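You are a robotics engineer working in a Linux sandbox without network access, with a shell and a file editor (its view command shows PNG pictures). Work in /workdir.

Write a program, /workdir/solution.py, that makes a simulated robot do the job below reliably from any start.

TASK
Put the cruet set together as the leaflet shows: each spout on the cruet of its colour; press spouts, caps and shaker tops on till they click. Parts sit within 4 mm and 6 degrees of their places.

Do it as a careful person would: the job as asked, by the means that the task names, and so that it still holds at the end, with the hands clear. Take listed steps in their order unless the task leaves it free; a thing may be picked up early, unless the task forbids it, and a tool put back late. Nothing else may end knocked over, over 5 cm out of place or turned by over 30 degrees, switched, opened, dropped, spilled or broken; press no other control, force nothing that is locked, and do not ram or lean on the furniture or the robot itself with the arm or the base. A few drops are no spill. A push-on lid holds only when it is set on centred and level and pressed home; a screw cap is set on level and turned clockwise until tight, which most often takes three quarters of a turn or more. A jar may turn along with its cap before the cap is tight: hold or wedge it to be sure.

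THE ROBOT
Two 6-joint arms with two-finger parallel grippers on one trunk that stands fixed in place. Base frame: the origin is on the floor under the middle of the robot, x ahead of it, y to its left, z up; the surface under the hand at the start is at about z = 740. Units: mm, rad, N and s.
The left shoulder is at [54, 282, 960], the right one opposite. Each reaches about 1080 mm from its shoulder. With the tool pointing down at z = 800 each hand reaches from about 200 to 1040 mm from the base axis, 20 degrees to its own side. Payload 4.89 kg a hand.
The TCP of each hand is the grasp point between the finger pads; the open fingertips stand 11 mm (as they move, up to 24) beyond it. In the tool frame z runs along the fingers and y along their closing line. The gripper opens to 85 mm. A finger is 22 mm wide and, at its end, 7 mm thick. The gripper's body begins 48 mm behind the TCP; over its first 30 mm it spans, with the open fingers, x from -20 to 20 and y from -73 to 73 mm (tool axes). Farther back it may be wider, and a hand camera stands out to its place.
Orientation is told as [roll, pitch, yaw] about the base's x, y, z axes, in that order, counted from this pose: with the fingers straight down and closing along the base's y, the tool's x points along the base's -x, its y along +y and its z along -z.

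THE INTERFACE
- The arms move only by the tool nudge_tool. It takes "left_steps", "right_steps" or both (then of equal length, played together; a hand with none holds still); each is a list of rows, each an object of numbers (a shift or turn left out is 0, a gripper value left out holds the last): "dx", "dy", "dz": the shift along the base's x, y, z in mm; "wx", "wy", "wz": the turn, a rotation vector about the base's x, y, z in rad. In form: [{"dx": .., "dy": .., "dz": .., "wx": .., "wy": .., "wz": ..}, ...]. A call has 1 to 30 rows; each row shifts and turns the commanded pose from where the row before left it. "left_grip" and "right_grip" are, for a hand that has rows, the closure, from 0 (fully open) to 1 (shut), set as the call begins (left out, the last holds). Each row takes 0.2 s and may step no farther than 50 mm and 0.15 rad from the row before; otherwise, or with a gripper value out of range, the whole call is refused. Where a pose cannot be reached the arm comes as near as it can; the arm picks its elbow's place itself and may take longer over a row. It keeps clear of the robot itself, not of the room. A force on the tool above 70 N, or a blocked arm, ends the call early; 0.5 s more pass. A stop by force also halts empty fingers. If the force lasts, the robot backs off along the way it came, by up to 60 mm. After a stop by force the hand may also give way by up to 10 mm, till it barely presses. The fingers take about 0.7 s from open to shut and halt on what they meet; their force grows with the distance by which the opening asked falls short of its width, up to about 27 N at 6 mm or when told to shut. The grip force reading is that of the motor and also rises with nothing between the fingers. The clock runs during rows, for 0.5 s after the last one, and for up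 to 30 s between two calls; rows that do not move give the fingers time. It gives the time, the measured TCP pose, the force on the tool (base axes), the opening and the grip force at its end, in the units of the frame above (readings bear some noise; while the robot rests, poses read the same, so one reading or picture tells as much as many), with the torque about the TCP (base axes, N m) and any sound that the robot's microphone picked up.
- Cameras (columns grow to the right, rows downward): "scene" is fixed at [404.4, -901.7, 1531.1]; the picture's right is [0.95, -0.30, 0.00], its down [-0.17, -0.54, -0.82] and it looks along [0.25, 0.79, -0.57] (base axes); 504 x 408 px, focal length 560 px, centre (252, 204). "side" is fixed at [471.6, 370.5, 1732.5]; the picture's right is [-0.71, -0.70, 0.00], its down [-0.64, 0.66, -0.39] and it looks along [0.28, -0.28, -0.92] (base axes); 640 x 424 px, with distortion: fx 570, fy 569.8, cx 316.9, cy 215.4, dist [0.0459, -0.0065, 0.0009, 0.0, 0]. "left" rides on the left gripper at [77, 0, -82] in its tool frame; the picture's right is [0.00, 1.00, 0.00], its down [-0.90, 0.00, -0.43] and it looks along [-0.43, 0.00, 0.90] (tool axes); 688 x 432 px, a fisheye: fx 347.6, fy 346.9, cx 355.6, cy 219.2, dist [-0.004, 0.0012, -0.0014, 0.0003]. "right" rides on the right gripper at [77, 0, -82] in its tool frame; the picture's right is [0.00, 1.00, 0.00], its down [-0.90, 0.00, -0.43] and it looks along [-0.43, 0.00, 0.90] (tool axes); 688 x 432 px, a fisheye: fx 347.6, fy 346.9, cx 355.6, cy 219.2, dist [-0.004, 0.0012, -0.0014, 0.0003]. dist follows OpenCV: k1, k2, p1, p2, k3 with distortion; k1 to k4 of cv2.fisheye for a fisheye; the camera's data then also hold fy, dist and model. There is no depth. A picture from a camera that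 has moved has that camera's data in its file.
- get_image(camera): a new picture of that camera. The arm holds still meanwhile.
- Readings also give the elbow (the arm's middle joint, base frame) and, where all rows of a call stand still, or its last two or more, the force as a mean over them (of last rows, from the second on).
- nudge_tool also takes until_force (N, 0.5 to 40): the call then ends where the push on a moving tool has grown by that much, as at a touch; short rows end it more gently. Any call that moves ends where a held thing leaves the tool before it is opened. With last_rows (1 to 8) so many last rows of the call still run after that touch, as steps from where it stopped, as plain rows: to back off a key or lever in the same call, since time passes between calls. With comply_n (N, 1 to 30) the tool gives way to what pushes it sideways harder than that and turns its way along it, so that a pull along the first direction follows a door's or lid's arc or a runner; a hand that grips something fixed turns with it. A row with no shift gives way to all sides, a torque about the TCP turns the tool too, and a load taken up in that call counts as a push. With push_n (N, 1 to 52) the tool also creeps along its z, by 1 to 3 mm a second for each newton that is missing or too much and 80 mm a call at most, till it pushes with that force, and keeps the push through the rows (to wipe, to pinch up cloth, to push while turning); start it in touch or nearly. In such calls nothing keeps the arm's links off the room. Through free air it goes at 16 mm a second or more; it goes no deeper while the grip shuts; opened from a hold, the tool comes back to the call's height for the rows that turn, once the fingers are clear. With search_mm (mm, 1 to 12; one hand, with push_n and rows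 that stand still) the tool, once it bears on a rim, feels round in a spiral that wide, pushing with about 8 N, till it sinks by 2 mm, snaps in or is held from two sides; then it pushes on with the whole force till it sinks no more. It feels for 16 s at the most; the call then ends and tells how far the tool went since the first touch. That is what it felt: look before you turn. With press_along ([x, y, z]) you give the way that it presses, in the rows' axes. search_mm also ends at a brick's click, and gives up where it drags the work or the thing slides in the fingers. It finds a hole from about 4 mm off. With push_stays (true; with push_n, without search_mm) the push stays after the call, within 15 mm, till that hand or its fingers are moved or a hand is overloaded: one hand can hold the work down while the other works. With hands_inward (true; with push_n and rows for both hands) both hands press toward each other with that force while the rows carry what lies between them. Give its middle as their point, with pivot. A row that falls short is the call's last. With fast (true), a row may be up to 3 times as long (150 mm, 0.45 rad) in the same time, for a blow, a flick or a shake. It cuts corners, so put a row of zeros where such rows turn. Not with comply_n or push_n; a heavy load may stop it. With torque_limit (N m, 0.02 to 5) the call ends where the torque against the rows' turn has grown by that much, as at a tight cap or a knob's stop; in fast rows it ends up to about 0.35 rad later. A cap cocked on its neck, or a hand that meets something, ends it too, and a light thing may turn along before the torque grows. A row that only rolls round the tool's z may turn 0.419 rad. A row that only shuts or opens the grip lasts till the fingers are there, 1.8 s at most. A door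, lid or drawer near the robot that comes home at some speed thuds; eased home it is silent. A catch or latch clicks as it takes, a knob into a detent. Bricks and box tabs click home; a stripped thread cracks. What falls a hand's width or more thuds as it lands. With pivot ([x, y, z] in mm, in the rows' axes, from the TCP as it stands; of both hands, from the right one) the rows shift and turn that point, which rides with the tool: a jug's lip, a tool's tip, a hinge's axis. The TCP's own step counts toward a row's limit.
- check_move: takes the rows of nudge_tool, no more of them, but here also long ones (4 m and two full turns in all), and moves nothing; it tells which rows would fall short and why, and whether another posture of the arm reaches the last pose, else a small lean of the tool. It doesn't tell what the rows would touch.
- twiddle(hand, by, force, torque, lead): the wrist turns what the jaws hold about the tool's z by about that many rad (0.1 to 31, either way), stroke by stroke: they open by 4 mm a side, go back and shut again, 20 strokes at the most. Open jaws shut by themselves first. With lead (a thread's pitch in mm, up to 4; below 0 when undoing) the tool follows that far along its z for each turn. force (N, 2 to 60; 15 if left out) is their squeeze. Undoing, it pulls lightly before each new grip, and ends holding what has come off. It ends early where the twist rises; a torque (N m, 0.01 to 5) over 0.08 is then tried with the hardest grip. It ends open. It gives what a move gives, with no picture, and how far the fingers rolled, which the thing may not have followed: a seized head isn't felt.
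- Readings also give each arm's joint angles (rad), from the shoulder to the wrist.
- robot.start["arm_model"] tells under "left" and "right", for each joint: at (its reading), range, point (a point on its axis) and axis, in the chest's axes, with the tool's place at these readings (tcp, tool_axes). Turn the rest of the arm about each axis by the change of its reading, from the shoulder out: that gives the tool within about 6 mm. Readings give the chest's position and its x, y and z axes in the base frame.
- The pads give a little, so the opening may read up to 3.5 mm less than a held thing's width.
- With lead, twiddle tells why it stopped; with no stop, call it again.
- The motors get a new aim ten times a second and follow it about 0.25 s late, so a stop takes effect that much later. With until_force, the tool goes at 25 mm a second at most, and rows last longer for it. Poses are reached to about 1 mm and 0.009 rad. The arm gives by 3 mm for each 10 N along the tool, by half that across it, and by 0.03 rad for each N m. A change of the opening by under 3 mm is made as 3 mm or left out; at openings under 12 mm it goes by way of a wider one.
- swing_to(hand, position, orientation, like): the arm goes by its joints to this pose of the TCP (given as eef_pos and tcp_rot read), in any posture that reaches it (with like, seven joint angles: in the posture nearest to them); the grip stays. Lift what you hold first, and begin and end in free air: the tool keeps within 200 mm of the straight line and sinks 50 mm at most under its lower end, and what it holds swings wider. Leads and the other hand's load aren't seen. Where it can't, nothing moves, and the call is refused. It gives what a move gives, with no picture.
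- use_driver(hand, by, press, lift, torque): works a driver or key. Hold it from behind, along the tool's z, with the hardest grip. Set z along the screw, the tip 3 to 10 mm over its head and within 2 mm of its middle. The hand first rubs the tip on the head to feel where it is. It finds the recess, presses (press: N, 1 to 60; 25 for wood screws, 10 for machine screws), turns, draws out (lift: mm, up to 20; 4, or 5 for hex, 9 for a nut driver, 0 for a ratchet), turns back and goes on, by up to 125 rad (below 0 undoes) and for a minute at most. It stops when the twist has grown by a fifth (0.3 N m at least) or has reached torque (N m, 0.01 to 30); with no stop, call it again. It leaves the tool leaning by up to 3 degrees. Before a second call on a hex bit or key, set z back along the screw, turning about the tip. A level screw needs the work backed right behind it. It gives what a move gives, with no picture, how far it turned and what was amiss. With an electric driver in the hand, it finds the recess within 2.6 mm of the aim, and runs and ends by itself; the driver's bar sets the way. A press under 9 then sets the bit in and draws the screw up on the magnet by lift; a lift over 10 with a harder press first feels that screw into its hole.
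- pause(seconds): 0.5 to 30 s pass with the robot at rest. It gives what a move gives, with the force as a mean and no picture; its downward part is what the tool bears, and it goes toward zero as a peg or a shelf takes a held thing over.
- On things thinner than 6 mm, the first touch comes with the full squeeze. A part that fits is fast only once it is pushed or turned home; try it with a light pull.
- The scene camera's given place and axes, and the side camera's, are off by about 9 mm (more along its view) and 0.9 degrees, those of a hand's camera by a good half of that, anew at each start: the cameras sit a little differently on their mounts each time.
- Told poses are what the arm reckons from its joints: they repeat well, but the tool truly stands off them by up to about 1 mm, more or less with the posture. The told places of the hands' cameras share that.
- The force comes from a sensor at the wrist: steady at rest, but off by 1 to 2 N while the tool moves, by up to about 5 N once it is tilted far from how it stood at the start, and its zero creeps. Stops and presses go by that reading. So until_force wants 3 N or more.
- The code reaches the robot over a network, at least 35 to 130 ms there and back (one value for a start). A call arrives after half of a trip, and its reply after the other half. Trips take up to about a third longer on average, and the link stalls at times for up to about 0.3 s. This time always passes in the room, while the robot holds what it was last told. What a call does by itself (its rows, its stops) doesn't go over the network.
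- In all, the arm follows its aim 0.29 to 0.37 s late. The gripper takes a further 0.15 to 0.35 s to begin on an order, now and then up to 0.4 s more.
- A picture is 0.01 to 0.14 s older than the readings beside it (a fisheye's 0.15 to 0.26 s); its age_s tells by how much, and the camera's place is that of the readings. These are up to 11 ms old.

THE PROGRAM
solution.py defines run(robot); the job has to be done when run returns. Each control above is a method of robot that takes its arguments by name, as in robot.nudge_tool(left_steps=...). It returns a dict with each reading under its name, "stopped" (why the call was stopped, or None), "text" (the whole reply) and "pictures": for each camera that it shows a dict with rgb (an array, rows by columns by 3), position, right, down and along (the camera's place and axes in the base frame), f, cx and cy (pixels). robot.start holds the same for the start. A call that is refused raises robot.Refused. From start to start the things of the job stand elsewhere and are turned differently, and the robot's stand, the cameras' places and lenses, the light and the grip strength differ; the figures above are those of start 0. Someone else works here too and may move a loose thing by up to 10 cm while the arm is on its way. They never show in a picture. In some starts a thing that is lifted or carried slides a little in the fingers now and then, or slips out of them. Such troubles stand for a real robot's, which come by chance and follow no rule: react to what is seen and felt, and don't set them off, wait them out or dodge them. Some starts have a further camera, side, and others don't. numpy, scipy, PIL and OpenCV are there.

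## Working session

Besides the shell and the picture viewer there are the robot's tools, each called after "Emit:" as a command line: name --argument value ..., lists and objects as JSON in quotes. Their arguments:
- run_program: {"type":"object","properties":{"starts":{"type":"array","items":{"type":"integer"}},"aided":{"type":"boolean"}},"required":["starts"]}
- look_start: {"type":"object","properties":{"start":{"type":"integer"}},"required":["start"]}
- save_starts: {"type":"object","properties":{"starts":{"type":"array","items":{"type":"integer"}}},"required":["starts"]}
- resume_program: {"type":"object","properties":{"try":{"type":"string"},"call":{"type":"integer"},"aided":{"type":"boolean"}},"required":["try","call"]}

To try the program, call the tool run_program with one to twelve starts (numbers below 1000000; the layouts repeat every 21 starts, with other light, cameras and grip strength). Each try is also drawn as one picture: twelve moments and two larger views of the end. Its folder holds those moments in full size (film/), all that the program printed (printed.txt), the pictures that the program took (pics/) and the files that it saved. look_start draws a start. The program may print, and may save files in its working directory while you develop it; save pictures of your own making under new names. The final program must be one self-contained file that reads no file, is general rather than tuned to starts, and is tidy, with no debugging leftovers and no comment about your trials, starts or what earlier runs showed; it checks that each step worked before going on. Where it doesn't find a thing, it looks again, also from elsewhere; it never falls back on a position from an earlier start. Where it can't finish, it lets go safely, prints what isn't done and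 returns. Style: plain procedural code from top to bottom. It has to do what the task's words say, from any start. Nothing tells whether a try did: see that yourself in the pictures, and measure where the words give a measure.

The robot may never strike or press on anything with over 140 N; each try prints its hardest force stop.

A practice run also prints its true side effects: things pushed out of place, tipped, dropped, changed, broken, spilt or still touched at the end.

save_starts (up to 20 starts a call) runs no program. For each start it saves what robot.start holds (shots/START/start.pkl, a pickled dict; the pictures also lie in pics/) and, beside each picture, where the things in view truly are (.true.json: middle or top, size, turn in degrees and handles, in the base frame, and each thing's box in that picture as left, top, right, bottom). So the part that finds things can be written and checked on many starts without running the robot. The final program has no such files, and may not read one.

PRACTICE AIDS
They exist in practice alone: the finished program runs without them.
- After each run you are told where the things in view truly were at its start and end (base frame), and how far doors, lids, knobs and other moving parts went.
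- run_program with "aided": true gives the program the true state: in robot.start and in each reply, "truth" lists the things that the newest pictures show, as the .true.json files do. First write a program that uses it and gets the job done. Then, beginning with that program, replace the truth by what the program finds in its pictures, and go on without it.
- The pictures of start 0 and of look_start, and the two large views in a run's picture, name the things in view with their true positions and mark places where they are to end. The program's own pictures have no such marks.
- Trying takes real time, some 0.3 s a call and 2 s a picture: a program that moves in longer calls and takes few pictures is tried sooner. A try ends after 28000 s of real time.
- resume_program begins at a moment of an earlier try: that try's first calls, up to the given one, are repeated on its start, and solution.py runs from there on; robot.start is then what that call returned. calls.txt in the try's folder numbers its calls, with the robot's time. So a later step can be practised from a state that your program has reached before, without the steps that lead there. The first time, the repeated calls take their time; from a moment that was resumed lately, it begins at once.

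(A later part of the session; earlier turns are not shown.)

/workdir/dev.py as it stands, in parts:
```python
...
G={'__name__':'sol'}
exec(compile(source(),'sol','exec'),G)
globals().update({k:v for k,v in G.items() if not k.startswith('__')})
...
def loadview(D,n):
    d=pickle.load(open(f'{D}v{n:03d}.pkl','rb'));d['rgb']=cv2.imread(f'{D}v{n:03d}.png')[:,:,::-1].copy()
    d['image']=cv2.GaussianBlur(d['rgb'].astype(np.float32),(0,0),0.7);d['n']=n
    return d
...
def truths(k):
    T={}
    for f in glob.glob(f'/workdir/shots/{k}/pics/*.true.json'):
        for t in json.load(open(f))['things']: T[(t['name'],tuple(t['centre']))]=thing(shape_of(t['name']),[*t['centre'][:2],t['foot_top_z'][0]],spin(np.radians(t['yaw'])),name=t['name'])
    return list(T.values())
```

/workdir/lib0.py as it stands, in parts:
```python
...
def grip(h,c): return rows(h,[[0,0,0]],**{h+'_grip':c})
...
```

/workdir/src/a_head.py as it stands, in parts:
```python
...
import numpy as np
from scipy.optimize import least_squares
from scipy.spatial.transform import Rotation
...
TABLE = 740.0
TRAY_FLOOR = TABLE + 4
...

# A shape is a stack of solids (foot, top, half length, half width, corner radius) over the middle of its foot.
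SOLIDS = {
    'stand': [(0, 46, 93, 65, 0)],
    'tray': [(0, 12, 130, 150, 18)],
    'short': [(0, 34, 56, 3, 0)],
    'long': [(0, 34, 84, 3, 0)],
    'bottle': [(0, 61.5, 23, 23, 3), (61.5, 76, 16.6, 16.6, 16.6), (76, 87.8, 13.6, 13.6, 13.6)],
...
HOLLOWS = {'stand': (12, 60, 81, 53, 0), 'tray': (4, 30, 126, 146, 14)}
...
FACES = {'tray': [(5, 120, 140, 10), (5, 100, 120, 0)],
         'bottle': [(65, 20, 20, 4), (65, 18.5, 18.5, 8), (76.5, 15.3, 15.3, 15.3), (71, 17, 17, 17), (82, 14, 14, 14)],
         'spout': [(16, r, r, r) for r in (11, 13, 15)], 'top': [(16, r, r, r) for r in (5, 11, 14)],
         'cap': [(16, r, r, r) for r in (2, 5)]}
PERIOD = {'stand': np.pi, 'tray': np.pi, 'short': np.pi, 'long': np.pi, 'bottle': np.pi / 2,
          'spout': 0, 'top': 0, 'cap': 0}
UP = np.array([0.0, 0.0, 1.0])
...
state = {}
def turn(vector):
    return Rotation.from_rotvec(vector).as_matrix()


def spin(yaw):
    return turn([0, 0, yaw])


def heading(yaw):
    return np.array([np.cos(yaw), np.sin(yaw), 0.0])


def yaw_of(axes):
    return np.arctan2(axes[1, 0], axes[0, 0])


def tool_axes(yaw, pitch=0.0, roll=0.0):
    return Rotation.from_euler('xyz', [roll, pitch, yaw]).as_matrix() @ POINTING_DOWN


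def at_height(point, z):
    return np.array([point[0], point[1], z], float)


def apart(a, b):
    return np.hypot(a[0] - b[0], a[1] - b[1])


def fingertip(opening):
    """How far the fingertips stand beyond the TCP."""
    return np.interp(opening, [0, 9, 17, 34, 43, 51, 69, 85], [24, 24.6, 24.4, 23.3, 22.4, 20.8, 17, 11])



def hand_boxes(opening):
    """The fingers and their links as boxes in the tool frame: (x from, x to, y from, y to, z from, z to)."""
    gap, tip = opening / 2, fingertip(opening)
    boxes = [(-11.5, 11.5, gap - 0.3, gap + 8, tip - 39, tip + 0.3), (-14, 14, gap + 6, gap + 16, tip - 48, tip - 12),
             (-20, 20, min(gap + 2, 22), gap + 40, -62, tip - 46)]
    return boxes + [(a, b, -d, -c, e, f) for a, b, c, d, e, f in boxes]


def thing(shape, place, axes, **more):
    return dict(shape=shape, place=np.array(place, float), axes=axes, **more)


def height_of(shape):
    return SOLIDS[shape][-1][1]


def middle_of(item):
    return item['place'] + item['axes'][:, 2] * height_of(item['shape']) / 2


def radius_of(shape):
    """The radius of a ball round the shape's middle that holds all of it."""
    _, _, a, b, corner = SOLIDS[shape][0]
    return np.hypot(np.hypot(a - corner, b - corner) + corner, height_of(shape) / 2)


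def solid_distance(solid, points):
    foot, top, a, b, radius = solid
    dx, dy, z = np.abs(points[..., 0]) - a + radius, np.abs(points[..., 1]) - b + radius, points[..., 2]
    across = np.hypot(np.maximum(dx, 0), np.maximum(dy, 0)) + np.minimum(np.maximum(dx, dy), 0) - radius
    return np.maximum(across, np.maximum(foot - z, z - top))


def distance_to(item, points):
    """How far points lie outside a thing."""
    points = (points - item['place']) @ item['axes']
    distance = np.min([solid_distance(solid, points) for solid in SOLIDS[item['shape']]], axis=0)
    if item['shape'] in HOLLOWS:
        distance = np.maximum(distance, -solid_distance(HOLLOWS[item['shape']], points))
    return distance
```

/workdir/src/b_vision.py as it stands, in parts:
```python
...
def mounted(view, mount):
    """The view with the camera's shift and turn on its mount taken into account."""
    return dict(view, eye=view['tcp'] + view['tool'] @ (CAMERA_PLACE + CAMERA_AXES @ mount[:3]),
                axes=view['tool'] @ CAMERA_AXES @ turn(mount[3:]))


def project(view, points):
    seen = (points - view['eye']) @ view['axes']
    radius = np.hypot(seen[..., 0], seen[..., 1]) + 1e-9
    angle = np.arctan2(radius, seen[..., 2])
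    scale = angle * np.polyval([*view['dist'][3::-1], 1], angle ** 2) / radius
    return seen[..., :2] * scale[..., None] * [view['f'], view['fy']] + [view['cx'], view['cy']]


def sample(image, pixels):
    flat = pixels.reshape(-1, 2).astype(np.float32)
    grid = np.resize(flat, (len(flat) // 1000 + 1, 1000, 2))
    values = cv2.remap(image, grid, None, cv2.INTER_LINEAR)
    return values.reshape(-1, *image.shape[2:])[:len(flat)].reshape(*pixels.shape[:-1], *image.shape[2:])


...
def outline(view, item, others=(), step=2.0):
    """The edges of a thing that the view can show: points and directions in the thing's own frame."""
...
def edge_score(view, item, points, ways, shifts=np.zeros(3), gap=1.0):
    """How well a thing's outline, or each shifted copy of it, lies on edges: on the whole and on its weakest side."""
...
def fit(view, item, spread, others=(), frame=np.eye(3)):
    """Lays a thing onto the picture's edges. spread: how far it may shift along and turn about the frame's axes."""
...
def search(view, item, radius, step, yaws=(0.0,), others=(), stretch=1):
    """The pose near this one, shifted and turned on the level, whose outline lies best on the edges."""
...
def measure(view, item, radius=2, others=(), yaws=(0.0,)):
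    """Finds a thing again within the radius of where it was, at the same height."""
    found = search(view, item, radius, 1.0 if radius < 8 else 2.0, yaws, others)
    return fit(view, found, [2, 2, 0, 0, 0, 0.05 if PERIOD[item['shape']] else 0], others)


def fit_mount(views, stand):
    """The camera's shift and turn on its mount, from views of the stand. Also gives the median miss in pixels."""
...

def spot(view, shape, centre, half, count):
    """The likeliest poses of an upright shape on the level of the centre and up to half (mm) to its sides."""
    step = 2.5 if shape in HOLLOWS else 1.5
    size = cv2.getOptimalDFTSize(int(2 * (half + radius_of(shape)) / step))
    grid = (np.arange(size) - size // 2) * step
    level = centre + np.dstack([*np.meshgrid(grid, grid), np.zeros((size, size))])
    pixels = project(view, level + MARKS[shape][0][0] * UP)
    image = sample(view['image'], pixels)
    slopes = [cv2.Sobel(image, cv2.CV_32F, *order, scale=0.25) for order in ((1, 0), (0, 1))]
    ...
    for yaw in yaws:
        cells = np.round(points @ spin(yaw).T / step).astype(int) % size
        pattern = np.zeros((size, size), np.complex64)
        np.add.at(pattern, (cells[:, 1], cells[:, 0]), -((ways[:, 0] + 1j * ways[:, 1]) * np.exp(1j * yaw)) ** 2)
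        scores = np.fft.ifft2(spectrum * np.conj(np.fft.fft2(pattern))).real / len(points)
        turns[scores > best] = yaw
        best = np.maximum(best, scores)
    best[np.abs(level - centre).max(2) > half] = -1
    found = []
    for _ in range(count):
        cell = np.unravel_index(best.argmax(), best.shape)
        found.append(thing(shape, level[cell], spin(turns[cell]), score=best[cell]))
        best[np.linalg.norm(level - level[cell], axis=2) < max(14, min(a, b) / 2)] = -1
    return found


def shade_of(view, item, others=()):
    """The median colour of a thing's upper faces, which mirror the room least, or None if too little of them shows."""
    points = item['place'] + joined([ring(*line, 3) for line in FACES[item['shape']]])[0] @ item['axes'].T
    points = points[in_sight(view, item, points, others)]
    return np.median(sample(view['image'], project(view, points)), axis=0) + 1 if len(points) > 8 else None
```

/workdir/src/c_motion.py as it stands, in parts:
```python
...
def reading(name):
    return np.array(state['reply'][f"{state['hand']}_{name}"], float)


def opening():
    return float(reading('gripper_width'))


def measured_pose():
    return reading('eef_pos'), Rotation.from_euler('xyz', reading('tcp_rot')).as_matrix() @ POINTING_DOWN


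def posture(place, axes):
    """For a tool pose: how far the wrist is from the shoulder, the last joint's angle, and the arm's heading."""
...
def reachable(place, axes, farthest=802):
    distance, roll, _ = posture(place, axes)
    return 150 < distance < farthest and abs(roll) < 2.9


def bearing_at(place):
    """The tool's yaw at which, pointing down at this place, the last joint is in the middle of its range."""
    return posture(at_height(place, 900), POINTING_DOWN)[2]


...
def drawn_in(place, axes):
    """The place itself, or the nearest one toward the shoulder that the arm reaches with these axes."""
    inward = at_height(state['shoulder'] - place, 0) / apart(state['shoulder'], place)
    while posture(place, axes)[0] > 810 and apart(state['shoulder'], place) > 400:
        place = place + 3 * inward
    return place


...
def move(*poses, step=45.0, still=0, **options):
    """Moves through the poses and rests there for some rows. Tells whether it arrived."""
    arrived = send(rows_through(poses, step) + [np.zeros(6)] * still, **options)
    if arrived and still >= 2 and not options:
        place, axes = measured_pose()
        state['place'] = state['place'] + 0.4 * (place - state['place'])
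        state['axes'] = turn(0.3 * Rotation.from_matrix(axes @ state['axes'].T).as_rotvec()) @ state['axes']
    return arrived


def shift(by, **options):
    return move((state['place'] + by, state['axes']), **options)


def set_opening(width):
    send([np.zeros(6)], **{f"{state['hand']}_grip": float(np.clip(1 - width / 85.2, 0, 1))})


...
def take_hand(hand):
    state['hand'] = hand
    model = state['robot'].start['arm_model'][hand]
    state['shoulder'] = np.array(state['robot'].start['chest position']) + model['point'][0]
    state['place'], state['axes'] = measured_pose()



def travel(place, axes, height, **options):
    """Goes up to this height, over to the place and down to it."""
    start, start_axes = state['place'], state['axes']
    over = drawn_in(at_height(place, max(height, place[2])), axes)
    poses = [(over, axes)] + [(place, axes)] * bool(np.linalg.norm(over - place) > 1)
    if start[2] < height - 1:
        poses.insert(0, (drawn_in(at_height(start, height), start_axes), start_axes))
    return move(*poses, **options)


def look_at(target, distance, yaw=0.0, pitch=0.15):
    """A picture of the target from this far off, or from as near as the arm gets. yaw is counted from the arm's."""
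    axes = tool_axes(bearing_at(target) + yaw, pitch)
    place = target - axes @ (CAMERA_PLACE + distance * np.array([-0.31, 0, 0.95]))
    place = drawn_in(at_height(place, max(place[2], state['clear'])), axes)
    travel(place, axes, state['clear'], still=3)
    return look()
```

```bash
cd /workdir; python3 - <<'E'
s=open('src/a_head.py').read()
s=s.replace("from scipy.optimize import least_squares","from scipy.optimize import least_squares, linear_sum_assignment")
s=s.replace("# A shape is a stack",'''# The leaflet's steps: shape, colour, the step whose part carries it (None: the stand), its foot there and its turn.
CELLS = {'brown': (-56, 28), 'black': (0, 28), 'blue': (56, 28), 'yellow': (-56, -28), 'white': (0, -28), 'red': (56, -28)}
SHAKERS, CRUETS = ('black', 'white'), ('brown', 'blue', 'yellow', 'red')
STEPS = ([dict(name=f'short divider {k + 1}', shape='short', on='stand', foot=(x, 0, 12), yaw=np.pi / 2)
          for k, x in enumerate((-28, 28))]
         + [dict(name='long divider', shape='long', on='stand', foot=(0, 0, 12))]
         + [dict(name=f'{c} bottle', shape='bottle', colour=c, on='stand', foot=(*CELLS[c], 12)) for c in SHAKERS]
         + [dict(name=f'{c} shaker top', shape='top', on=f'{c} bottle', foot=(0, 0, 76)) for c in SHAKERS]
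         + [dict(name=f'{c} bottle', shape='bottle', colour=c, on='stand', foot=(*CELLS[c], 12)) for c in CRUETS]
         + [dict(name=f'{c} spout', shape='spout', colour=c, on=f'{c} bottle', foot=(0, 0, 76)) for c in CRUETS]
         + [dict(name=f'{c} spout cap', shape='cap', on=f'{c} spout', foot=(0, 0, 22)) for c in CRUETS])
# Colours as the logarithms of red to green, of blue to green and of brightness to that of the whole picture.
COLOURS = {'black': (0, 0, -0.6), 'white': (0, 0, 0.65), 'brown': (0.33, -0.18, -0.45), 'red': (0.95, -0.06, -0.1),
           'yellow': (0.15, -0.9, 0.35), 'blue': (-0.4, 0.42, 0.1)}
# For each part: the fingertips' height over its foot, its width there, the opening to come with, how deep it goes in.
GRIPS = {'short': (21, 6, 22, 34), 'long': (21, 6, 22, 34), 'bottle': (67, 33.6, 47, 34),
         'top': (1.5, 35.7, 46, 12), 'spout': (1.5, 35.7, 46, 12), 'cap': (1.5, 16, 27, 10)}
LIDS = ('top', 'spout', 'cap')

# A shape is a stack''')
open('src/a_head.py','w').write(s)
s=open('src/b_vision.py').read()
s=s.replace("best[np.linalg.norm(level - level[cell], axis=2) < max(14, min(a, b) / 2)] = -1",
 "best[(np.abs((level - level[cell]) @ found[-1]['axes']) < [max(14, 0.8 * a), max(8, 0.8 * b), 1]).all(2)] = -1")
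s=s.replace("def spot(view, shape, centre, half, count):","def spot(view, shape, centre, half, count, within=None):")
s=s.replace("    found = []\n    for _ in range(count):","    if within:\n        best[solid_distance(HOLLOWS['tray'], (level + 9 * UP - within['place']) @ within['axes']) > -5] = -1\n    found = []\n    for _ in range(count):")
s=s.replace("def shade_of(view, item, others=()):\n    \"\"\"The median colour of a thing's upper faces, which mirror the room least, or None if too little of them shows.\"\"\"",
 "def shade_of(view, item, others=()):\n    \"\"\"The colour of a thing's upper faces, which mirror the room least, or None if too little of them shows.\"\"\"")
s=s.replace("    return np.median(sample(view['image'], project(view, points)), axis=0) + 1 if len(points) > 8 else None\n",
"""    if len(points) < 8:
        return None
    red, green, blue = colour = np.median(sample(view['image'], project(view, points)), axis=0) + 1
    return np.log([red / green, blue / green, colour.mean() / (np.median(view['image'].mean(2)) + 1)])


def shade_gap(shade, colour):
    return np.linalg.norm((shade - COLOURS[colour]) * [1, 1, 0.4])
""")
open('src/b_vision.py','w').write(s)
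s=open('src/c_motion.py').read()
s=s.replace('''def set_opening(width):
    send([np.zeros(6)], **{f"{state['hand']}_grip": float(np.clip(1 - width / 85.2, 0, 1))})
''','''def grip(width):
    """The option that sets the fingers to this opening as a move begins."""
    return {f"{state['hand']}_grip": float(np.clip(1 - width / 85.2, 0, 1))}


def set_opening(width):
    send([np.zeros(6)], **grip(width))
''')
s=s.replace("if arrived and still >= 2 and not options:","if arrived and still >= 2:")
s=s.replace("def look_at(target, distance, yaw=0.0, pitch=0.15):","def look_at(target, distance, yaw=0.0, pitch=0.15):")
s=s.replace('''    place = drawn_in(at_height(place, max(place[2], state['clear'])), axes)
    travel(place, axes, state['clear'], still=3)
''','''    height = clear_height()
    travel(drawn_in(at_height(place, max(place[2], height)), axes), axes, height, still=3,
           **({} if state['held'] else grip(85.2)))
''')
s=s.replace("def travel(place",'''def clear_height():
    """The TCP's height at which the fingers and what they hold pass over everything."""
    top = max([TRAY_FLOOR + height_of('bottle')] + [part['place'][2] + height_of(part['shape']) for part in seated()])
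    held = state['held']
    return top + 16 + (max(26, -(state['axes'] @ held['place'])[2]) if held else 28)


def travel(place''')
open('src/c_motion.py','w').write(s)
E
cat > src/d_world.py <<'E'


# ---------------------------------------------------------------- what is where

def seated(stand=None):
    """The parts that are in the stand, in the base frame."""
    stand = stand or state['stand']
    return [dict(part, place=stand['place'] + stand['axes'] @ part['place'], axes=stand['axes'] @ part['axes'])
            for part in state['seated']]


def known(but=None):
    """All known things but this one."""
    items = [state['stand'], *state['trays'].values(), *seated(), *state['loose']]
    return [item for item in items
            if not but or item['shape'] != but['shape'] or apart(item['place'], but['place']) > 12]


def tray_under(place):
    return next((tray for tray in state['trays'].values() if solid_distance(
        SOLIDS['tray'][0], (at_height(place, TRAY_FLOOR) - tray['place']) @ tray['axes']) < 0), None)


def on_floor(place):
    """The point of the table or of a tray under this place."""
    return at_height(place, state['stand']['place'][2] + (TRAY_FLOOR - TABLE) * bool(tray_under(place)))


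def find_stand(robot):
    """Finds the stand, beginning where the scene camera is aimed, and measures the hand camera's mount on it."""
    scene = robot.start['pictures']['scene']
    eye, along = np.array(scene['position'], float), np.array(scene['along'], float)
    aim = eye + along * (TABLE - eye[2]) / along[2]
    for aside, yaw in ((0, 0), (0, 1.2), (250, 0), (-250, 0), (500, 0), (-500, 0)):
        centre = aim + aside * heading(bearing_at(aim) + np.pi / 2)
        view = look_at(centre, 450, yaw)
        guesses = [search(view, dict(guess, place=guess['place'] + lift * UP), 10, 2, (-0.03, 0, 0.03))
                   for guess in spot(view, 'stand', centre, 330, 4) for lift in (-12, 0, 12)]
        stand = max((fit(view, guess, [5, 5, 5, 0, 0, 0.05]) for guess in guesses), key=lambda item: item['score'])
        #log 'guess', show(stand)
        if stand['score'] < 0.25:
            continue
        stand['place'] = at_height(stand['place'], TABLE)
        views = [look_at(stand['place'] + 40 * UP, 205, yaw, pitch)
                 for yaw, pitch in ((-1.8, 0), (-0.6, -0.35), (0, 0.1), (0.6, 0.35), (1.8, 0))]
        mount, stand, miss = fit_mount(views, stand)
        worst = min(measure(mounted(view, mount), stand)['score'] for view in views)
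        #log 'mount', mount[:3], np.degrees(mount[3:]), show(stand), miss, worst
        if miss < 0.3 and worst > 0.3:
            state['mount'], state['stand'] = mount, stand
            return True
    return False


def follow_stand(view, hiding=()):
    """Measures the stand in this view. If it is not where it was, looks for it from farther off."""
    old = state['stand']
    stand = measure(view, old, 6, seated() + state['loose'] + list(hiding), (-0.02, 0, 0.02))
    #log 'stand', show(stand), stand['place'] - old['place']
    for yaw in (0, 1.0, -1.0):
        if stand['score'] > 0.28:
            break
        view = look_at(old['place'], 330, yaw)
        guesses = [dict(guess, axes=guess['axes'] @ spin(np.pi * (guess['axes'][:, 0] @ old['axes'][:, 0] < 0)))
                   for guess in spot(view, 'stand', old['place'], 150, 5)]
        stand = max((measure(view, guess, 5, seated(guess) + in_hand(view), (-0.02, 0, 0.02))
                     for guess in guesses + [old]), key=lambda item: item['score'])
        #log 'stand again', show(stand), stand['place'] - old['place']
    if stand['score'] > 0.28:
        state['stand'] = stand
    return stand['score'] > 0.28


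def find_trays():
    """Finds the grey and the teal tray beside the stand."""
    centre = state['stand']['place']
    trays = {}
    for yaw, pitch in ((0, 0.15), (0.6, 0), (-0.6, 0), (1.5, 0.2)):
        view = look_at(centre, 480, yaw, pitch)
        guesses = [measure(view, guess, 8, yaws=(-0.02, 0, 0.02)) for guess in spot(view, 'tray', centre, 450, 8)]
        for tray in sorted(guesses, key=lambda item: -item['score']):
            shade = shade_of(view, tray)
            #log 'tray?', show(tray), shade
            if (shade is not None and tray['score'] > 0.25 and apart(tray['place'], centre) > 190
                    and all(apart(tray['place'], other['place']) > 300 for other in trays.values())):
                trays.setdefault('teal' if shade[0] < -0.15 and shade[1] < 0.1 else 'grey', tray)
        if len(trays) == 2:
            break
    state['trays'].update(trays)


def still_wanted(shape):
    done = [part['name'] for part in state['seated']]
    return [step for step in STEPS if step['shape'] == shape and step['name'] not in done]


def candidates(views, shape, centre, others):
    """Upright things of this shape near the centre that show at the same place in both views, the best first."""
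    found = []
    yaws = np.arange(0, np.pi / 2, 0.13) if shape == 'bottle' else [0.0]
    tray = tray_under(centre) if shape in ('short', 'long') else None
    for view in views:
        for guess in spot(view, shape, on_floor(centre), 200, len(still_wanted(shape)) + 5, tray):
            guess = measure(view, dict(guess, place=on_floor(guess['place'])), 3, others, yaws)
            if shape in ('short', 'long'):
                guess = measure(view, search(view, guess, 1, 1, others=others, stretch=45), 1, others)
            fits = [fit(each, guess, [0.7, 0.7, 0, 0, 0, 0.01 * bool(PERIOD[shape])], others) for each in views]
            scores = [each['score'] for each in fits if each['count'] >= 12]
            shades = [shade_of(each, guess, others) for each in views if shape in FACES]
            shades = [shade for shade in shades if shade is not None]
            if scores and (shades or shape not in FACES):
                score = min(scores) if len(scores) == 2 else scores[0] - 0.12
                found.append(dict(guess, score=score, shade=np.mean(shades, axis=0) if shades else None))
    return sorted(found, key=lambda item: -item['score'])


def survey(centre, shapes, yaw=0.0):
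    """Looks at the surroundings of a place from two sides and notes the loose parts of these shapes there."""
    views = [look_at(centre, 310, yaw, 0.05), look_at(centre, 310, yaw + 0.9, 0.3)]
    for name, tray in state['trays'].items():
        tray = max((measure(view, tray, 8, state['loose'], (-0.03, 0, 0.03)) for view in views),
                   key=lambda item: item['score'])
        if tray['score'] > 0.25 and apart(tray['place'], centre) < 150:
            state['trays'][name] = tray
    for shape in [shape for shape in shapes if still_wanted(shape)]:
        old = [part for part in state['loose'] if part['shape'] == shape]
        state['loose'] = [part for part in state['loose'] if part['shape'] != shape]
        parts = []
        for part in candidates(views, shape, centre, known()):
            free = all(distance_to(other, middle_of(part)) > SOLIDS[shape][0][3] - 2
                       for other in known() + parts if other['shape'] != 'tray')
            grey = shape in ('top', 'cap') and np.hypot(*part['shade'][:2]) < 0.3
            #log '  cand', show(part), part['shade'], free
            if part['score'] > 0.17 and free and (grey or shape not in ('top', 'cap')):
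                parts.append(part)
        parts += [part for part in old if apart(part['place'], centre) > 170
                  and all(apart(part['place'], other['place']) > 15 for other in parts)]
        colours = [step.get('colour') for step in still_wanted(shape)]
        costs = np.array([[(shade_gap(part['shade'], colour) ** 2 if colour else 0) - 0.3 * part['score']
                           for colour in colours] for part in parts]).reshape(-1, len(colours))
        for k, c in zip(*linear_sum_assignment(np.minimum(costs, 0.4))):
            if costs[k, c] < 0.4:
                state['loose'].append(dict(parts[k], colour=colours[c]))
                #log 'LOOSE', colours[c], show(parts[k]), parts[k]['shade']


def loose_part(step):
    """A loose part for this step: a known one, else one that is found by looking round."""
    shapes = ('bottle', 'spout') if step['shape'] in ('bottle', 'spout') else ('long', 'short', 'top', 'cap')
    home = state['trays'].get('teal' if 'bottle' in shapes else 'grey')
    stand = state['stand']['place']
    places = [state.pop('last seen')] if 'last seen' in state else []
    places += [home['place']] if home else []
    places += [stand] + [stand + reach * heading(bearing_at(stand) + side * np.pi / 2)
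                         for reach in (200, 400) for side in (1, -1)]
    for tries, place in enumerate(places + [None]):
        parts = [part for part in state['loose'] if (part['shape'], part['colour']) == (step['shape'], step.get('colour'))]
        if parts or place is None:
            return min(parts, key=lambda part: apart(part['place'], state['shoulder']), default=None)
        survey(place, shapes, -0.5 * (tries % 3))
E
cat > src/e_hands.py <<'E'


# ---------------------------------------------------------------- taking hold

def hand_points(opening):
    """Points on the fingers, the gripper's body and the camera, in the tool frame."""
    boxes = [(box, 5) for box in hand_boxes(opening)[::3]] + [(box, 9) for box in hand_boxes(opening)]
    boxes += [((-40, 40, -45, 45, -160, -78), 20), ((-20, 20, -45, 45, -78, -48), 14), ((55, 105, -24, 24, -120, -70), 12)]
    grids = [np.meshgrid(*[np.linspace(a, b, int((b - a) / step) + 2) for a, b in np.reshape(box, (3, 2))])
             for box, step in boxes]
    return np.vstack([np.reshape(grid, (3, -1)).T for grid in grids])


def room_for(points, place, axes, others):
    """How far these points of the hand stay from other things, and those behind the fingers from the table."""
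    world = place + points @ axes.T
    gaps = [distance_to(other, world).min() for other in others
            if other['shape'] != 'tray' and apart(other['place'], place) < radius_of(other['shape']) + 170]
    above = world[world[:, 2] > state['stand']['place'][2] + 7]
    gaps += [solid_distance((0, 12, *HOLLOWS['tray'][2:]), (above - tray['place']) @ tray['axes']) for tray in []]
    gaps += [distance_to(other, above).min() + 1 for other in others if other['shape'] == 'tray']
    return min(gaps + [world[points[:, 2] < -20, 2].min() - TRAY_FLOOR - 8])


def grasp_place(part, axes, along=0.0):
    """Where the TCP has to be to hold an upright part with the tool at these axes."""
    height, width = GRIPS[part['shape']][:2]
    tips = part['place'] + along * part['axes'][:, 0] + (height + 11 * abs(axes[2, 0])) * UP
    return tips - fingertip(width) * axes[:, 2]


def seat_for(step, support, yaw=0.0):
    return thing(step['shape'], support['place'] + support['axes'] @ step['foot'],
                 support['axes'] @ spin(step.get('yaw', 0.0) + yaw))


def support_of(step):
    return state['stand'] if step['on'] == 'stand' else next(part for part in seated() if part['name'] == step['on'])


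def plan_grasp(part, step):
    """Chooses a hold that suits both the part's place and its seat. None if the arm does not reach them."""
    shape, support = part['shape'], support_of(step)
    yaws = np.arange(0, 2 * np.pi - 0.01, np.pi if shape in ('short', 'long') else np.pi / 12)
    turns = np.arange(0, 2 * np.pi - 0.01, PERIOD[shape] or np.pi / 12)
    now = posture(state['place'], state['axes'])[1]

    def poses(item, pitch, along, rise):
        result = {}
        for k, yaw in enumerate(yaws):
            axes = item['axes'] @ tool_axes(yaw, pitch)
            place = grasp_place(item, axes, along)
            if reachable(place, axes) and reachable(place + rise * UP, axes, 808):
                result[k] = place, axes, posture(place, axes)[1]
        return result

    plans = []
    for pitch in (0, 0.15, 0.3, 0.45) + ((-0.15, -0.3) if len(yaws) > 2 else ()):
        for along in (0, 54, -54) if shape == 'long' else [0]:
            takes = poses(part, pitch, along, 50)
            puts = {}
            for turned in turns:
                if PERIOD[shape] or not puts:
                    puts[turned] = poses(seat_for(step, support, turned), pitch, along, 60)
                for k, take in takes.items():
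                    put = puts[turned].get(k) if PERIOD[shape] else puts[0].get((k + round(turned * 12 / np.pi)) % 24)
                    if put:
                        cost = (4 * abs(pitch) - 1.5 * min(pitch, 0) + abs(along) / 50 + 0.25 * abs(take[2] - now)
                                + 0.4 * abs(put[2] - take[2]) + 0.1 * abs(put[2]))
                        plans.append((cost, dict(yaw=yaws[k], pitch=pitch, along=along, turn=turned), take, put))
    wide, narrow = hand_points(GRIPS[shape][2]), hand_points(GRIPS[shape][1] + 8)
    rooms, best = {}, (np.inf, None)
    for cost, plan, take, put in sorted(plans, key=lambda plan: plan[0]):
        if cost > best[0]:
            break
        for pose, points, others in ((take, wide, known(part)), (put, narrow, known(support if shape in LIDS else part))):
            if id(pose) not in rooms:
                rooms[id(pose)] = room_for(points, *pose[:2], others)
            cost += max(0, 5 - rooms[id(pose)]) ** 2 / 6
        if cost < best[0]:
            best = cost, dict(plan, room=min(rooms[id(take)], rooms[id(put)]))
    #log 'PLAN', step['name'], len(plans), best
    return best[1]


def holding(shape):
    return abs(opening() - GRIPS[shape][1]) < 4


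def forget(part):
    state['loose'] = [other for other in state['loose'] if other is not part]
    state['last seen'] = part['place']


def pick_up(part, plan):
    """Goes over the part, measures it there and takes it. Tells whether it is held."""
    shape = part['shape']
    height, width, wide, _ = GRIPS[shape]
    down = height_of(shape) - height
    axes = part['axes'] @ tool_axes(plan['yaw'], plan['pitch'])
    hover = grasp_place(part, axes, plan['along']) + (down + 22) * UP
    forget(part)
    if not travel(hover, axes, clear_height(), still=3, **grip(wide)):
        return False
    view = look()
    found = measure(view, part, 5, known(), (-0.06, -0.03, 0, 0.03, 0.06) if PERIOD[shape] else [0])
    #log 'PICK', show(found), found['place'] - part['place']
    if found['score'] < 0.18:
        return False
    axes = found['axes'] @ tool_axes(plan['yaw'], plan['pitch'])
    place = grasp_place(found, axes, plan['along'])
    if move((place + (down + 8) * UP, axes), (place, axes), step=8, still=1, until_force=8):
        set_opening(0)
        if holding(shape):
            offset = axes.T @ (found['place'] - measured_pose()[0]) * [1, 0, 1]
            state['held'] = dict(found, place=offset, axes=axes.T @ found['axes'], turn=plan['turn'])
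            shift(14 * UP, step=7)
            return True
        set_opening(wide)
    shift(50 * UP)
    return False


def in_hand(view):
    """A list of what the fingers hold, in the base frame."""
    held = state['held']
    return [dict(held, place=view['tcp'] + view['tool'] @ held['place'], axes=view['tool'] @ held['axes'],
                 pivot=view['tcp'] + 14 * view['tool'][:, 2])] if held else []


def measure_held(view):
    """Measures how the part sits between the pads, which can let it slide along and turn about their closing line."""
    expected, tool = in_hand(view)[0], view['tool']
    found = fit(view, expected, [0.6, 0.3, 0, 0, 0, 0], frame=tool)
    best = found
    for tilt in np.arange(-0.3, 0.31, 0.06):
        rotation = turn(tilt * tool[:, 1])
        guess = dict(expected, place=expected['pivot'] + rotation @ (expected['place'] - expected['pivot']),
                     axes=rotation @ expected['axes'])
        shifts = np.array([[x, 0, z] for x in np.arange(-9, 9.1, 0.75) for z in range(-6, 13, 2)]) @ tool.T
        points, ways = outline(view, guess, step=2.5)
        if len(points) >= 12:
            by = shifts[edge_score(view, guess, points, ways, shifts).argmax()]
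            guess = fit(view, dict(guess, place=guess['place'] + by), [1, 0.3, 1.5, 0, 0.03, 0], frame=tool)
            best = max(best, guess, key=lambda item: item['score'])
    #log 'HELD', '%.2f n %d' % (found['score'], found['count']), tool.T @ (found['place'] - expected['place']), 'free %.2f' % best['score'], tool.T @ (best['place'] - expected['place']), np.degrees(Rotation.from_matrix(tool.T @ best['axes'] @ state['held']['axes'].T).as_rotvec()[1]).round(1)
    if best['score'] > 1.15 * found['score'] + 0.05:
        found = best
    if found['score'] > 0.12:
        state['held'].update(place=tool.T @ (found['place'] - view['tcp']), axes=tool.T @ found['axes'])


def tool_for(seat):
    """The tool's pose that brings the held part to this pose."""
    axes = seat['axes'] @ state['held']['axes'].T
    return seat['place'] - axes @ state['held']['place'], axes


def lost():
    """Tells whether the part has left the fingers, and notes where."""
    if state['held'] and not holding(state['held']['shape']):
        #log 'LOST', state['held']['shape'], state['place']
        state['held'], state['last seen'] = None, at_height(state['place'], TABLE)
    return not state['held']


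def let_go():
    """Opens the fingers a little and lifts them clear."""
    shape = state['held']['shape']
    set_opening(GRIPS[shape][1] + 8)
    state['held'] = None
    move((state['place'] + 12 * UP, state['axes']), (drawn_in(state['place'] + 48 * UP, state['axes']), state['axes']),
         step=20, still=3)


# ---------------------------------------------------------------- putting parts in

def clicked():
    return any(line.startswith('heard') and ('snap' in line or 'click' in line)
               for line in state['reply']['text'].split('\n'))


def aim_at_seat(step):
    """Hovers by the seat with the part, and measures the part and what is to carry it. Gives the seat, or None."""
    shape, depth = step['shape'], GRIPS[step['shape']][3]
    for _ in range(3):
        place, axes = tool_for(seat_for(step, support_of(step), state['held']['turn']))
        hover = at_height(place, max(place[2] + depth + 12, clear_height() - 6 * (shape in LIDS) - 45 * (shape not in LIDS)))
        if shape in LIDS:
            hover -= at_height(axes[:, 0], 0) * (SOLIDS[shape][0][2] + 12)
        height = clear_height() if apart(state['place'], hover) > 45 else hover[2]
        travel(drawn_in(hover, axes), axes, height, still=3)
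        if lost():
            return None
        view = look()
        measure_held(view)
        before = state['stand']
        if shape in LIDS:
            support = support_of(step)
            found = measure(view, support, 3, known(support) + in_hand(view))
            #log 'SUPPORT', show(found), found['place'] - support['place']
            if found['score'] > 0.15:
                return seat_for(step, found, state['held']['turn'])
        if follow_stand(view, in_hand(view)) and shape not in LIDS and np.allclose(view['tcp'], reading('eef_pos'), atol=2):
            return seat_for(step, state['stand'], state['held']['turn'])
    return None


def put_in(step):
    """Brings the held part to its seat and lowers it, lightly, till it goes in. A lid is then pressed till it clicks."""
    shape, depth = step['shape'], GRIPS[step['shape']][3]
    spacing = 0.7 if shape in ('short', 'long') else 1.2
    for aside in ((0, 0), (0, 0), (0, 1), (0, -1), (1, 0), (-1, 0), (1, 1), (-1, -1), (1, -1), (-1, 1)):
        seat = aim_at_seat(step)
        if seat is None:
            return None
        place, axes = tool_for(seat)
        place = place + spacing * seat['axes'] @ [*aside, 0]
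        over = at_height(place, state['place'][2])
        move(*[(over, axes)] * (shape in LIDS), (place + (depth + 7) * UP, axes), (place + (depth + 3) * UP, axes), step=15, still=2)
        shift(-(depth + 7) * UP, step=3.5, until_force=4)
        if lost():
            return None
        short = reading('eef_pos')[2] - place[2]
        #log 'TOUCH', step['name'], round(short, 1), reading('eef_pos') - place
        if shape in LIDS:
            shift(-32 * UP, step=2.2, until_force=33)
            #log 'PRESS', clicked(), reading('eef_pos') - place
            if clicked() or reading('eef_pos')[2] - place[2] < 2:
                return seat
        elif short < 3:
            return seat
        move((at_height(state['place'], place[2] + depth + 10), axes), step=12)
    return None


def check_seated(step, seat):
    """Looks at the part in its seat and notes how it stands in the stand."""
    view = look()
    follow_stand(view, [seat])
    stand = state['stand']
    others = known() if step['shape'] not in ('short', 'long') else []
    found = measure(view, seat, 2, others)
    free = fit(view, found, [1, 1, 3, 0, 0, 0], others)
    #log 'RESULT', step['name'], show(found), found['place'] - seat['place'], 'free', free['place'] - seat['place'], round(free['score'], 2)
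    if found['score'] < 0.15:
        return False
    state['seated'].append(thing(step['shape'], (found['place'] - stand['place']) @ stand['axes'],
                                 stand['axes'].T @ found['axes'], name=step['name']))
    return True


# ---------------------------------------------------------------- the grey tray

def slide_tray(distance):
    """Pinches the grey tray by its near rim and slides it toward the robot, or back. Tells whether it did."""
    tray = state['trays']['grey']
    back = tray['axes'][:, 1] * np.sign(tray['axes'][:, 1] @ (tray['place'] - state['shoulder']))
    rim = tray['place'] - 148 * back + 7 * UP
    axes = min((tool_axes(np.arctan2(back[1], back[0]) + side * np.pi / 2) for side in (1, -1)),
               key=lambda axes: abs(posture(rim, axes)[1]))
    place = rim + fingertip(4) * UP
    travel(place + 22 * UP, axes, clear_height(), **grip(22))
    pinched = move((place, axes), step=8, until_force=5)
    if pinched:
        set_opening(0)
        pinched = 2 < opening() < 7
        if pinched:
            start = state['place']
            shift(-distance * back, step=10, still=1)
            by = at_height(state['place'] - start, 0)
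            for item in [part for part in state['loose'] if tray_under(part['place']) is tray] + [tray]:
                item['place'] = item['place'] + by
            state['slid'] -= by @ back
        set_opening(20)
    shift(40 * UP)
    return pinched


def bring_within_reach():
    """Slides the grey tray nearer if the arm cannot take all dividers from it."""
    tray = state['trays'].get('grey')
    jobs = [(part, still_wanted(part['shape'])[0]) for part in state['loose']
            if part['shape'] in ('short', 'long') and tray and tray_under(part['place']) is tray]
    for distance in range(0, 130, 20):
        back = tray['axes'][:, 1] * np.sign(tray['axes'][:, 1] @ (tray['place'] - state['shoulder']))
        if all(plan_grasp(dict(part, place=part['place'] - distance * back), step) for part, step in jobs):
            break
    #log 'SLIDE', distance
    if distance:
        slide_tray(distance + 5)


# ---------------------------------------------------------------- the job

def do_step(step):
    for _ in range(5):
        part = loose_part(step)
        if part is None:
            return False
        plan = plan_grasp(part, step)
        if plan is None:
            return False
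        if not pick_up(part, plan):
            continue
        seat = put_in(step)
        if seat is None:
            if state['held']:
                return False
            continue
        let_go()
        if check_seated(step, seat):
            return True
        #if dev
        stand = state['stand']; state['seated'].append(thing(step['shape'], (seat['place'] - stand['place']) @ stand['axes'], stand['axes'].T @ seat['axes'], name=step['name'])); return True
        #endif
    return False


def run(robot):
    state.update(robot=robot, reply=robot.start, mount=np.zeros(6), held=None, stand=None, trays={}, loose=[],
                 seated=[], slid=0.0)
    take_hand('right')
    move((np.array([330.0, -420.0, 1150.0]), tool_axes(0)))
    take_hand('left')
    if not find_stand(robot):
        print('Nothing is done: the stand was not found.')
        return
    find_trays()
    for name, shapes in (('teal', ('bottle', 'spout')), ('grey', ('long', 'short', 'top', 'cap'))):
        if name in state['trays']:
            survey(state['trays'][name]['place'], shapes)
    bring_within_reach()
    for step in STEPS:
        #log '=====', step['name']
        if not do_step(step):
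            print('Not done from here on:', step['name'])
            break
        #log-truth step
        if step['shape'] == 'long' and state['slid'] > 20:
            slide_tray(-state['slid'])
    look_at(state['stand']['place'] + 80 * UP, 260)
E
cat > build.py <<'E'
import sys,glob,re
def source(dev):
    out=[];skip=False
    for f in sorted(glob.glob('/workdir/src/*.py')):
        for l in open(f):
            t=l.strip(); ind=l[:len(l)-len(l.lstrip())]
            if t=='#if dev': skip=not dev
            elif t=='#endif': skip=False
            elif skip: pass
            elif t.startswith('#log-truth '): out+=[f'{ind}logtruth({t[11:]})\n']*dev
            elif t.startswith('#log '): out+=[f'{ind}log({t[5:]})\n']*dev
            else: out.append(l)
    return ''.join(out)
if __name__=='__main__':
    src=source(len(sys.argv)>1)
    for f in sys.argv[1:]: src+=open('/workdir/'+f).read()
    open('/workdir/solution.py','w').write(src.rstrip('\n')+'\n')
    compile(src,'s','exec')
E
cat > hooks.py <<'E'

# ---- DEV HOOKS
import pickle as _pk, time as _tm, copy as _cp
np.set_printoptions(precision=2,suppress=True,linewidth=250)
_LOG=open('log.txt','w'); _N={'v':0,'c':0}
def log(*a): print(re_.sub(r'np.float\d+\(([^)]*)\)',lambda m:'%.2f'%float(m[1]),' '.join(map(str,a))),file=_LOG,flush=True)
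import re as re_
def _snap(): return {k:v for k,v in state.items() if k not in('robot','reply')}
_send=send
def send(rows,**o):
    ok=_send(rows,**o); r=state['reply']; h=state['hand']; _N['c']+=(len(rows)+29)//30
    extra=[l for l in r['text'].split('\n') if not l.startswith(('t:','left_','right_','chest','left joints','right joints','stops so far'))]
    ex=' | '.join(extra).replace("the force on the tool changed by as much as was asked; the commanded pose now lies on the row's line, as far along as the tool got",'TOUCH').replace(' (left hand)','')
    d=np.sum(rows,0); o={k:round(v,2) if isinstance(v,float) else v for k,v in o.items()}
    log(f"  #{_N['c']} t={r['t']} n={len(rows)} d={np.round(d[:3],1)} {o if o else ''} p={r[h+'_eef_pos']} F={r[h+'_wrist_force']} w={r[h+'_gripper_width']} {ex}".replace(', ',','))
    return ok
_look=look
def look():
    v=_look(); _N['v']+=1; _N['c']+=1
    d={k:x for k,x in v.items() if k not in('image','rgb','clear')}; d['mount']=state['mount']; d['truth']=state['reply'].get('truth'); d['state']=_snap(); d['call']=_N['c']
    _pk.dump(d,open(f"v{_N['v']:03d}.pkl",'wb')); cv2.imwrite(f"v{_N['v']:03d}.png",v['rgb'][:,:,::-1])
    v['n']=_N['v']
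    log(f"  #{_N['c']} VIEW {_N['v']}")
    return v
def logtruth(step):
    for t in state['reply'].get('truth',[]):
        if state['seated'] and np.linalg.norm(np.array(t['centre'])-middle_of(seated()[-1]))<9: log('   TRUTH',t['name'],t['centre'],t['yaw'],'tilt',t['tilt'])
def show(f): return f"{f['shape']} {f['place']} yaw {np.degrees(yaw_of(f['axes'])):.1f} score {f['score']:.2f} n {f.get('count')}"
E
sed -i "s/^def source().*/from build import source as _src\ndef source(): return _src(True)\ndef log(*a): print(*a)/; s/^exec(compile(source(),'sol','exec'),G)/G['log']=lambda *a: VERB[0] and print(*a)\nVERB=[True]\nG['show']=lambda f: f\"{f['shape']} {f['place']} yaw {np.degrees(G['yaw_of'](f['axes'])):.1f} score {f['score']:.2f} n {f.get('count')}\"\nexec(compile(source(),'sol','exec'),G)/" dev.py
python3 - <<'E'
s=open('/workdir/src/e_hands.py').read()
s=s.replace("""    gaps += [solid_distance((0, 12, *HOLLOWS['tray'][2:]), (above - tray['place']) @ tray['axes']) for tray in []]\n""","")
s=s.replace("        before = state['stand']\n","")
open('/workdir/src/e_hands.py','w').write(s)
s=open('/workdir/src/d_world.py').read()
s=s.replace("    stand = stand or state['stand']\n","    stand = stand or state['stand']\n")
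open('/workdir/src/d_world.py','w').write(s)
E
cat > /tmp/t.py <<'E'
import sys,time; sys.path.insert(0,'/workdir')
from dev import *
for k in (1,5,6,11,13):
    D=f'/workdir/runs/008_start{k}/'; T=truths(k); st=[t for t in T if t['shape']=='stand'][0]
    state.update(stand=st,trays={},loose=[],seated=[],held=None,hand='left',shoulder=np.array([60.,420,960]),place=np.array([700.,200,900]),axes=tool_axes(0),slid=0)
    q=[7,10,11,8,9]
    G['look_at']=lambda *a,**k: loadview(D,q.pop(0))
    VERB[0]=False; t0=time.time()
    find_trays()
    for name, shapes in (('teal', ('bottle', 'spout')), ('grey', ('long', 'short', 'top', 'cap'))): survey(state['trays'][name]['place'], shapes)
    print(k,'%.1fs'%(time.time()-t0),[(p['shape'],p['colour'],round(p['score'],2),int(min([apart(t['place'],p['place']) for t in T if t['shape']==p['shape']]+[99]))) for p in state['loose']])
    G['slide_tray']=lambda d:[print('slide',d),[p.update(place=p['place']-d*state['trays']['grey']['axes'][:,1]*np.sign(state['trays']['grey']['axes'][0,1])) for p in state['loose'] if p['shape'] in('short','long')]]
    t0=time.time(); bring_within_reach(); out=[]
    for step in STEPS:
        p=loose_part(step); pl=plan_grasp(p,step); forget(p); state.pop('last seen')
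        s=seat_for(step,support_of(step)); state['seated'].append(thing(s['shape'],(s['place']-st['place'])@st['axes'],st['axes'].T@s['axes'],name=step['name']))
        out.append(pl and (pl['pitch'],pl['along'],round(float(pl['room']),1)))
    print('   %.1fs'%(time.time()-t0),out)
E
python3 /tmp/t.py
```

```text
1 11.0s [('bottle', 'white', 0.43, 0), ('bottle', 'yellow', 0.37, 0), ('bottle', 'red', 0.36, 0), ('bottle', 'black', 0.31, 0), ('bottle', 'blue', 0.3, 0), ('bottle', 'brown', 0.25, 0), ('spout', 'red', 0.39, 55), ('spout', 'brown', 0.34, 0), ('spout', 'yellow', 0.33, 0), ('spout', 'blue', 0.24, 0), ('long', None, 0.37, 0), ('short', None, 0.29, 0), ('short', None, 0.27, 0), ('top', None, 0.28, 99), ('top', None, 0.27, 99), ('cap', None, 0.44, 50), ('cap', None, 0.43, 0), ('cap', None, 0.42, 1), ('cap', None, 0.36, 0)]
   1.6s [(0, 0, 7.7), (0, 0, 7.7), (0, 0, 7.7), (0, 0, 19.2), (0, 0, 6.0), (0, 0, 4.6), (0, 0, 7.0), (0, 0, 14.4), (0, 0, 19.0), (0, 0, 6.0), (0, 0, 6.0), (0, 0, 7.7), (0.15, 0, 4.1), (0, 0, 7.7), (0, 0, 7.7), (0, 0, 7.8), (0, 0, 7.8), (0, 0, 7.8), (0, 0, 7.8)]
5 10.9s [('bottle', 'white', 0.37, 0), ('bottle', 'red', 0.35, 0), ('bottle', 'yellow', 0.31, 0), ('bottle', 'brown', 0.31, 1), ('bottle', 'blue', 0.29, 1), ('bottle', 'black', 0.29, 1), ('spout', 'yellow', 0.33, 0), ('spout', 'red', 0.32, 63), ('spout', 'brown', 0.32, 1), ('spout', 'blue', 0.23, 1), ('long', None, 0.47, 0), ('short', None, 0.45, 0), ('short', None, 0.44, 0), ('top', None, 0.46, 99), ('top', None, 0.39, 99), ('cap', None, 0.51, 50), ('cap', None, 0.45, 1), ('cap', None, 0.44, 0), ('cap', None, 0.41, 0)]
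slide 125
   1.5s [(0, 0, 6.0), (0, 0, 7.7), (0.3, 0, 6.0), (0, 0, 10.8), (0, 0, 6.0), (0, 0, 4.6), (-0.15, 0, 4.1), (0, 0, 8.6), (0, 0, 15.1), (0, 0, 6.0), (0, 0, 6.0), (0, 0, 4.6), (0, 0, 4.6), (0, 0, 7.7), (0, 0, 4.9), (0, 0, 7.2), (0, 0, 7.2), (0, 0, 7.2), (-0.15, 0, 4.2)]
6 9.4s [('bottle', 'red', 0.36, 1), ('bottle', 'yellow', 0.35, 0), ('bottle', 'white', 0.35, 1), ('bottle', 'blue', 0.32, 1), ('bottle', 'brown', 0.29, 1), ('bottle', 'black', 0.28, 1), ('spout', 'red', 0.36, 99), ('spout', 'yellow', 0.33, 1), ('spout', 'brown', 0.29, 0), ('spout', 'blue', 0.26, 1), ('long', None, 0.48, 1), ('short', None, 0.48, 2), ('short', None, 0.43, 1), ('top', None, 0.48, 99), ('top', None, 0.3, 99), ('cap', None, 0.46, 51), ('cap', None, 0.44, 2), ('cap', None, 0.39, 1), ('cap', None, 0.33, 2)]
slide 105
   1.2s [(0.15, 0, 7.3), (0.3, 0, 7.4), (0.45, -54, 6.1), (-0.15, 0, 27.6), (0, 0, 8.6), (-0.15, 0, 4.1), (-0.3, 0, 4.7), (-0.3, 0, 8.4), (-0.15, 0, 8.7), (-0.15, 0, 6.3), (0, 0, 6.0), (-0.3, 0, 4.5), (-0.15, 0, 4.1), (0, 0, 7.7), (0, 0, 7.7), (-0.3, 0, 4.1), (-0.15, 0, 4.2), (-0.15, 0, 4.2), (-0.3, 0, 4.1)]
11 8.6s [('bottle', 'white', 0.41, 1), ('bottle', 'red', 0.35, 0), ('bottle', 'blue', 0.3, 0), ('bottle', 'black', 0.28, 0), ('bottle', 'brown', 0.27, 0), ('bottle', 'yellow', 0.26, 1), ('spout', 'brown', 0.34, 0), ('spout', 'yellow', 0.3, 0), ('spout', 'red', 0.3, 58), ('spout', 'blue', 0.23, 1), ('long', None, 0.37, 1), ('short', None, 0.38, 0), ('short', None, 0.36, 1), ('top', None, 0.5, 99), ('top', None, 0.45, 99), ('cap', None, 0.46, 1), ('cap', None, 0.44, 0), ('cap', None, 0.43, 49), ('cap', None, 0.4, 1)]
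slide 85
   1.5s [(0.15, 0, 6.4), (0.3, 0, 7.4), (0.45, -54, 6.1), (0, 0, 18.6), (0, 0, 6.0), (0, 0, 7.3), (-0.3, 0, 4.7), (0, 0, 15.1), (0, 0, 15.1), (0, 0, 6.0), (0, 0, 6.0), (0, 0, 5.1), (0, 0, 4.7), (0, 0, 7.1), (0, 0, 7.7), (0, 0, 7.2), (0, 0, 7.2), (-0.15, 0, 4.2), (-0.15, 0, 4.2)]Traceback (most recent call last):
  File "/tmp/t.py", line 10, in <module>
    for name, shapes in (('teal', ('bottle', 'spout')), ('grey', ('long', 'short', 'top', 'cap'))): survey(state['trays'][name]['place'], shapes)
                                                                                                    ~~~~~~^^^^^^^^^^^^^^^^^^^^^^^^^^^^^^^^^^^^^^^
  File "sol", line 696, in survey
  File "/tmp/t.py", line 7, in <lambda>
    G['look_at']=lambda *a,**k: loadview(D,q.pop(0))
                                           ~~~~~^^^
IndexError: pop from empty list
```

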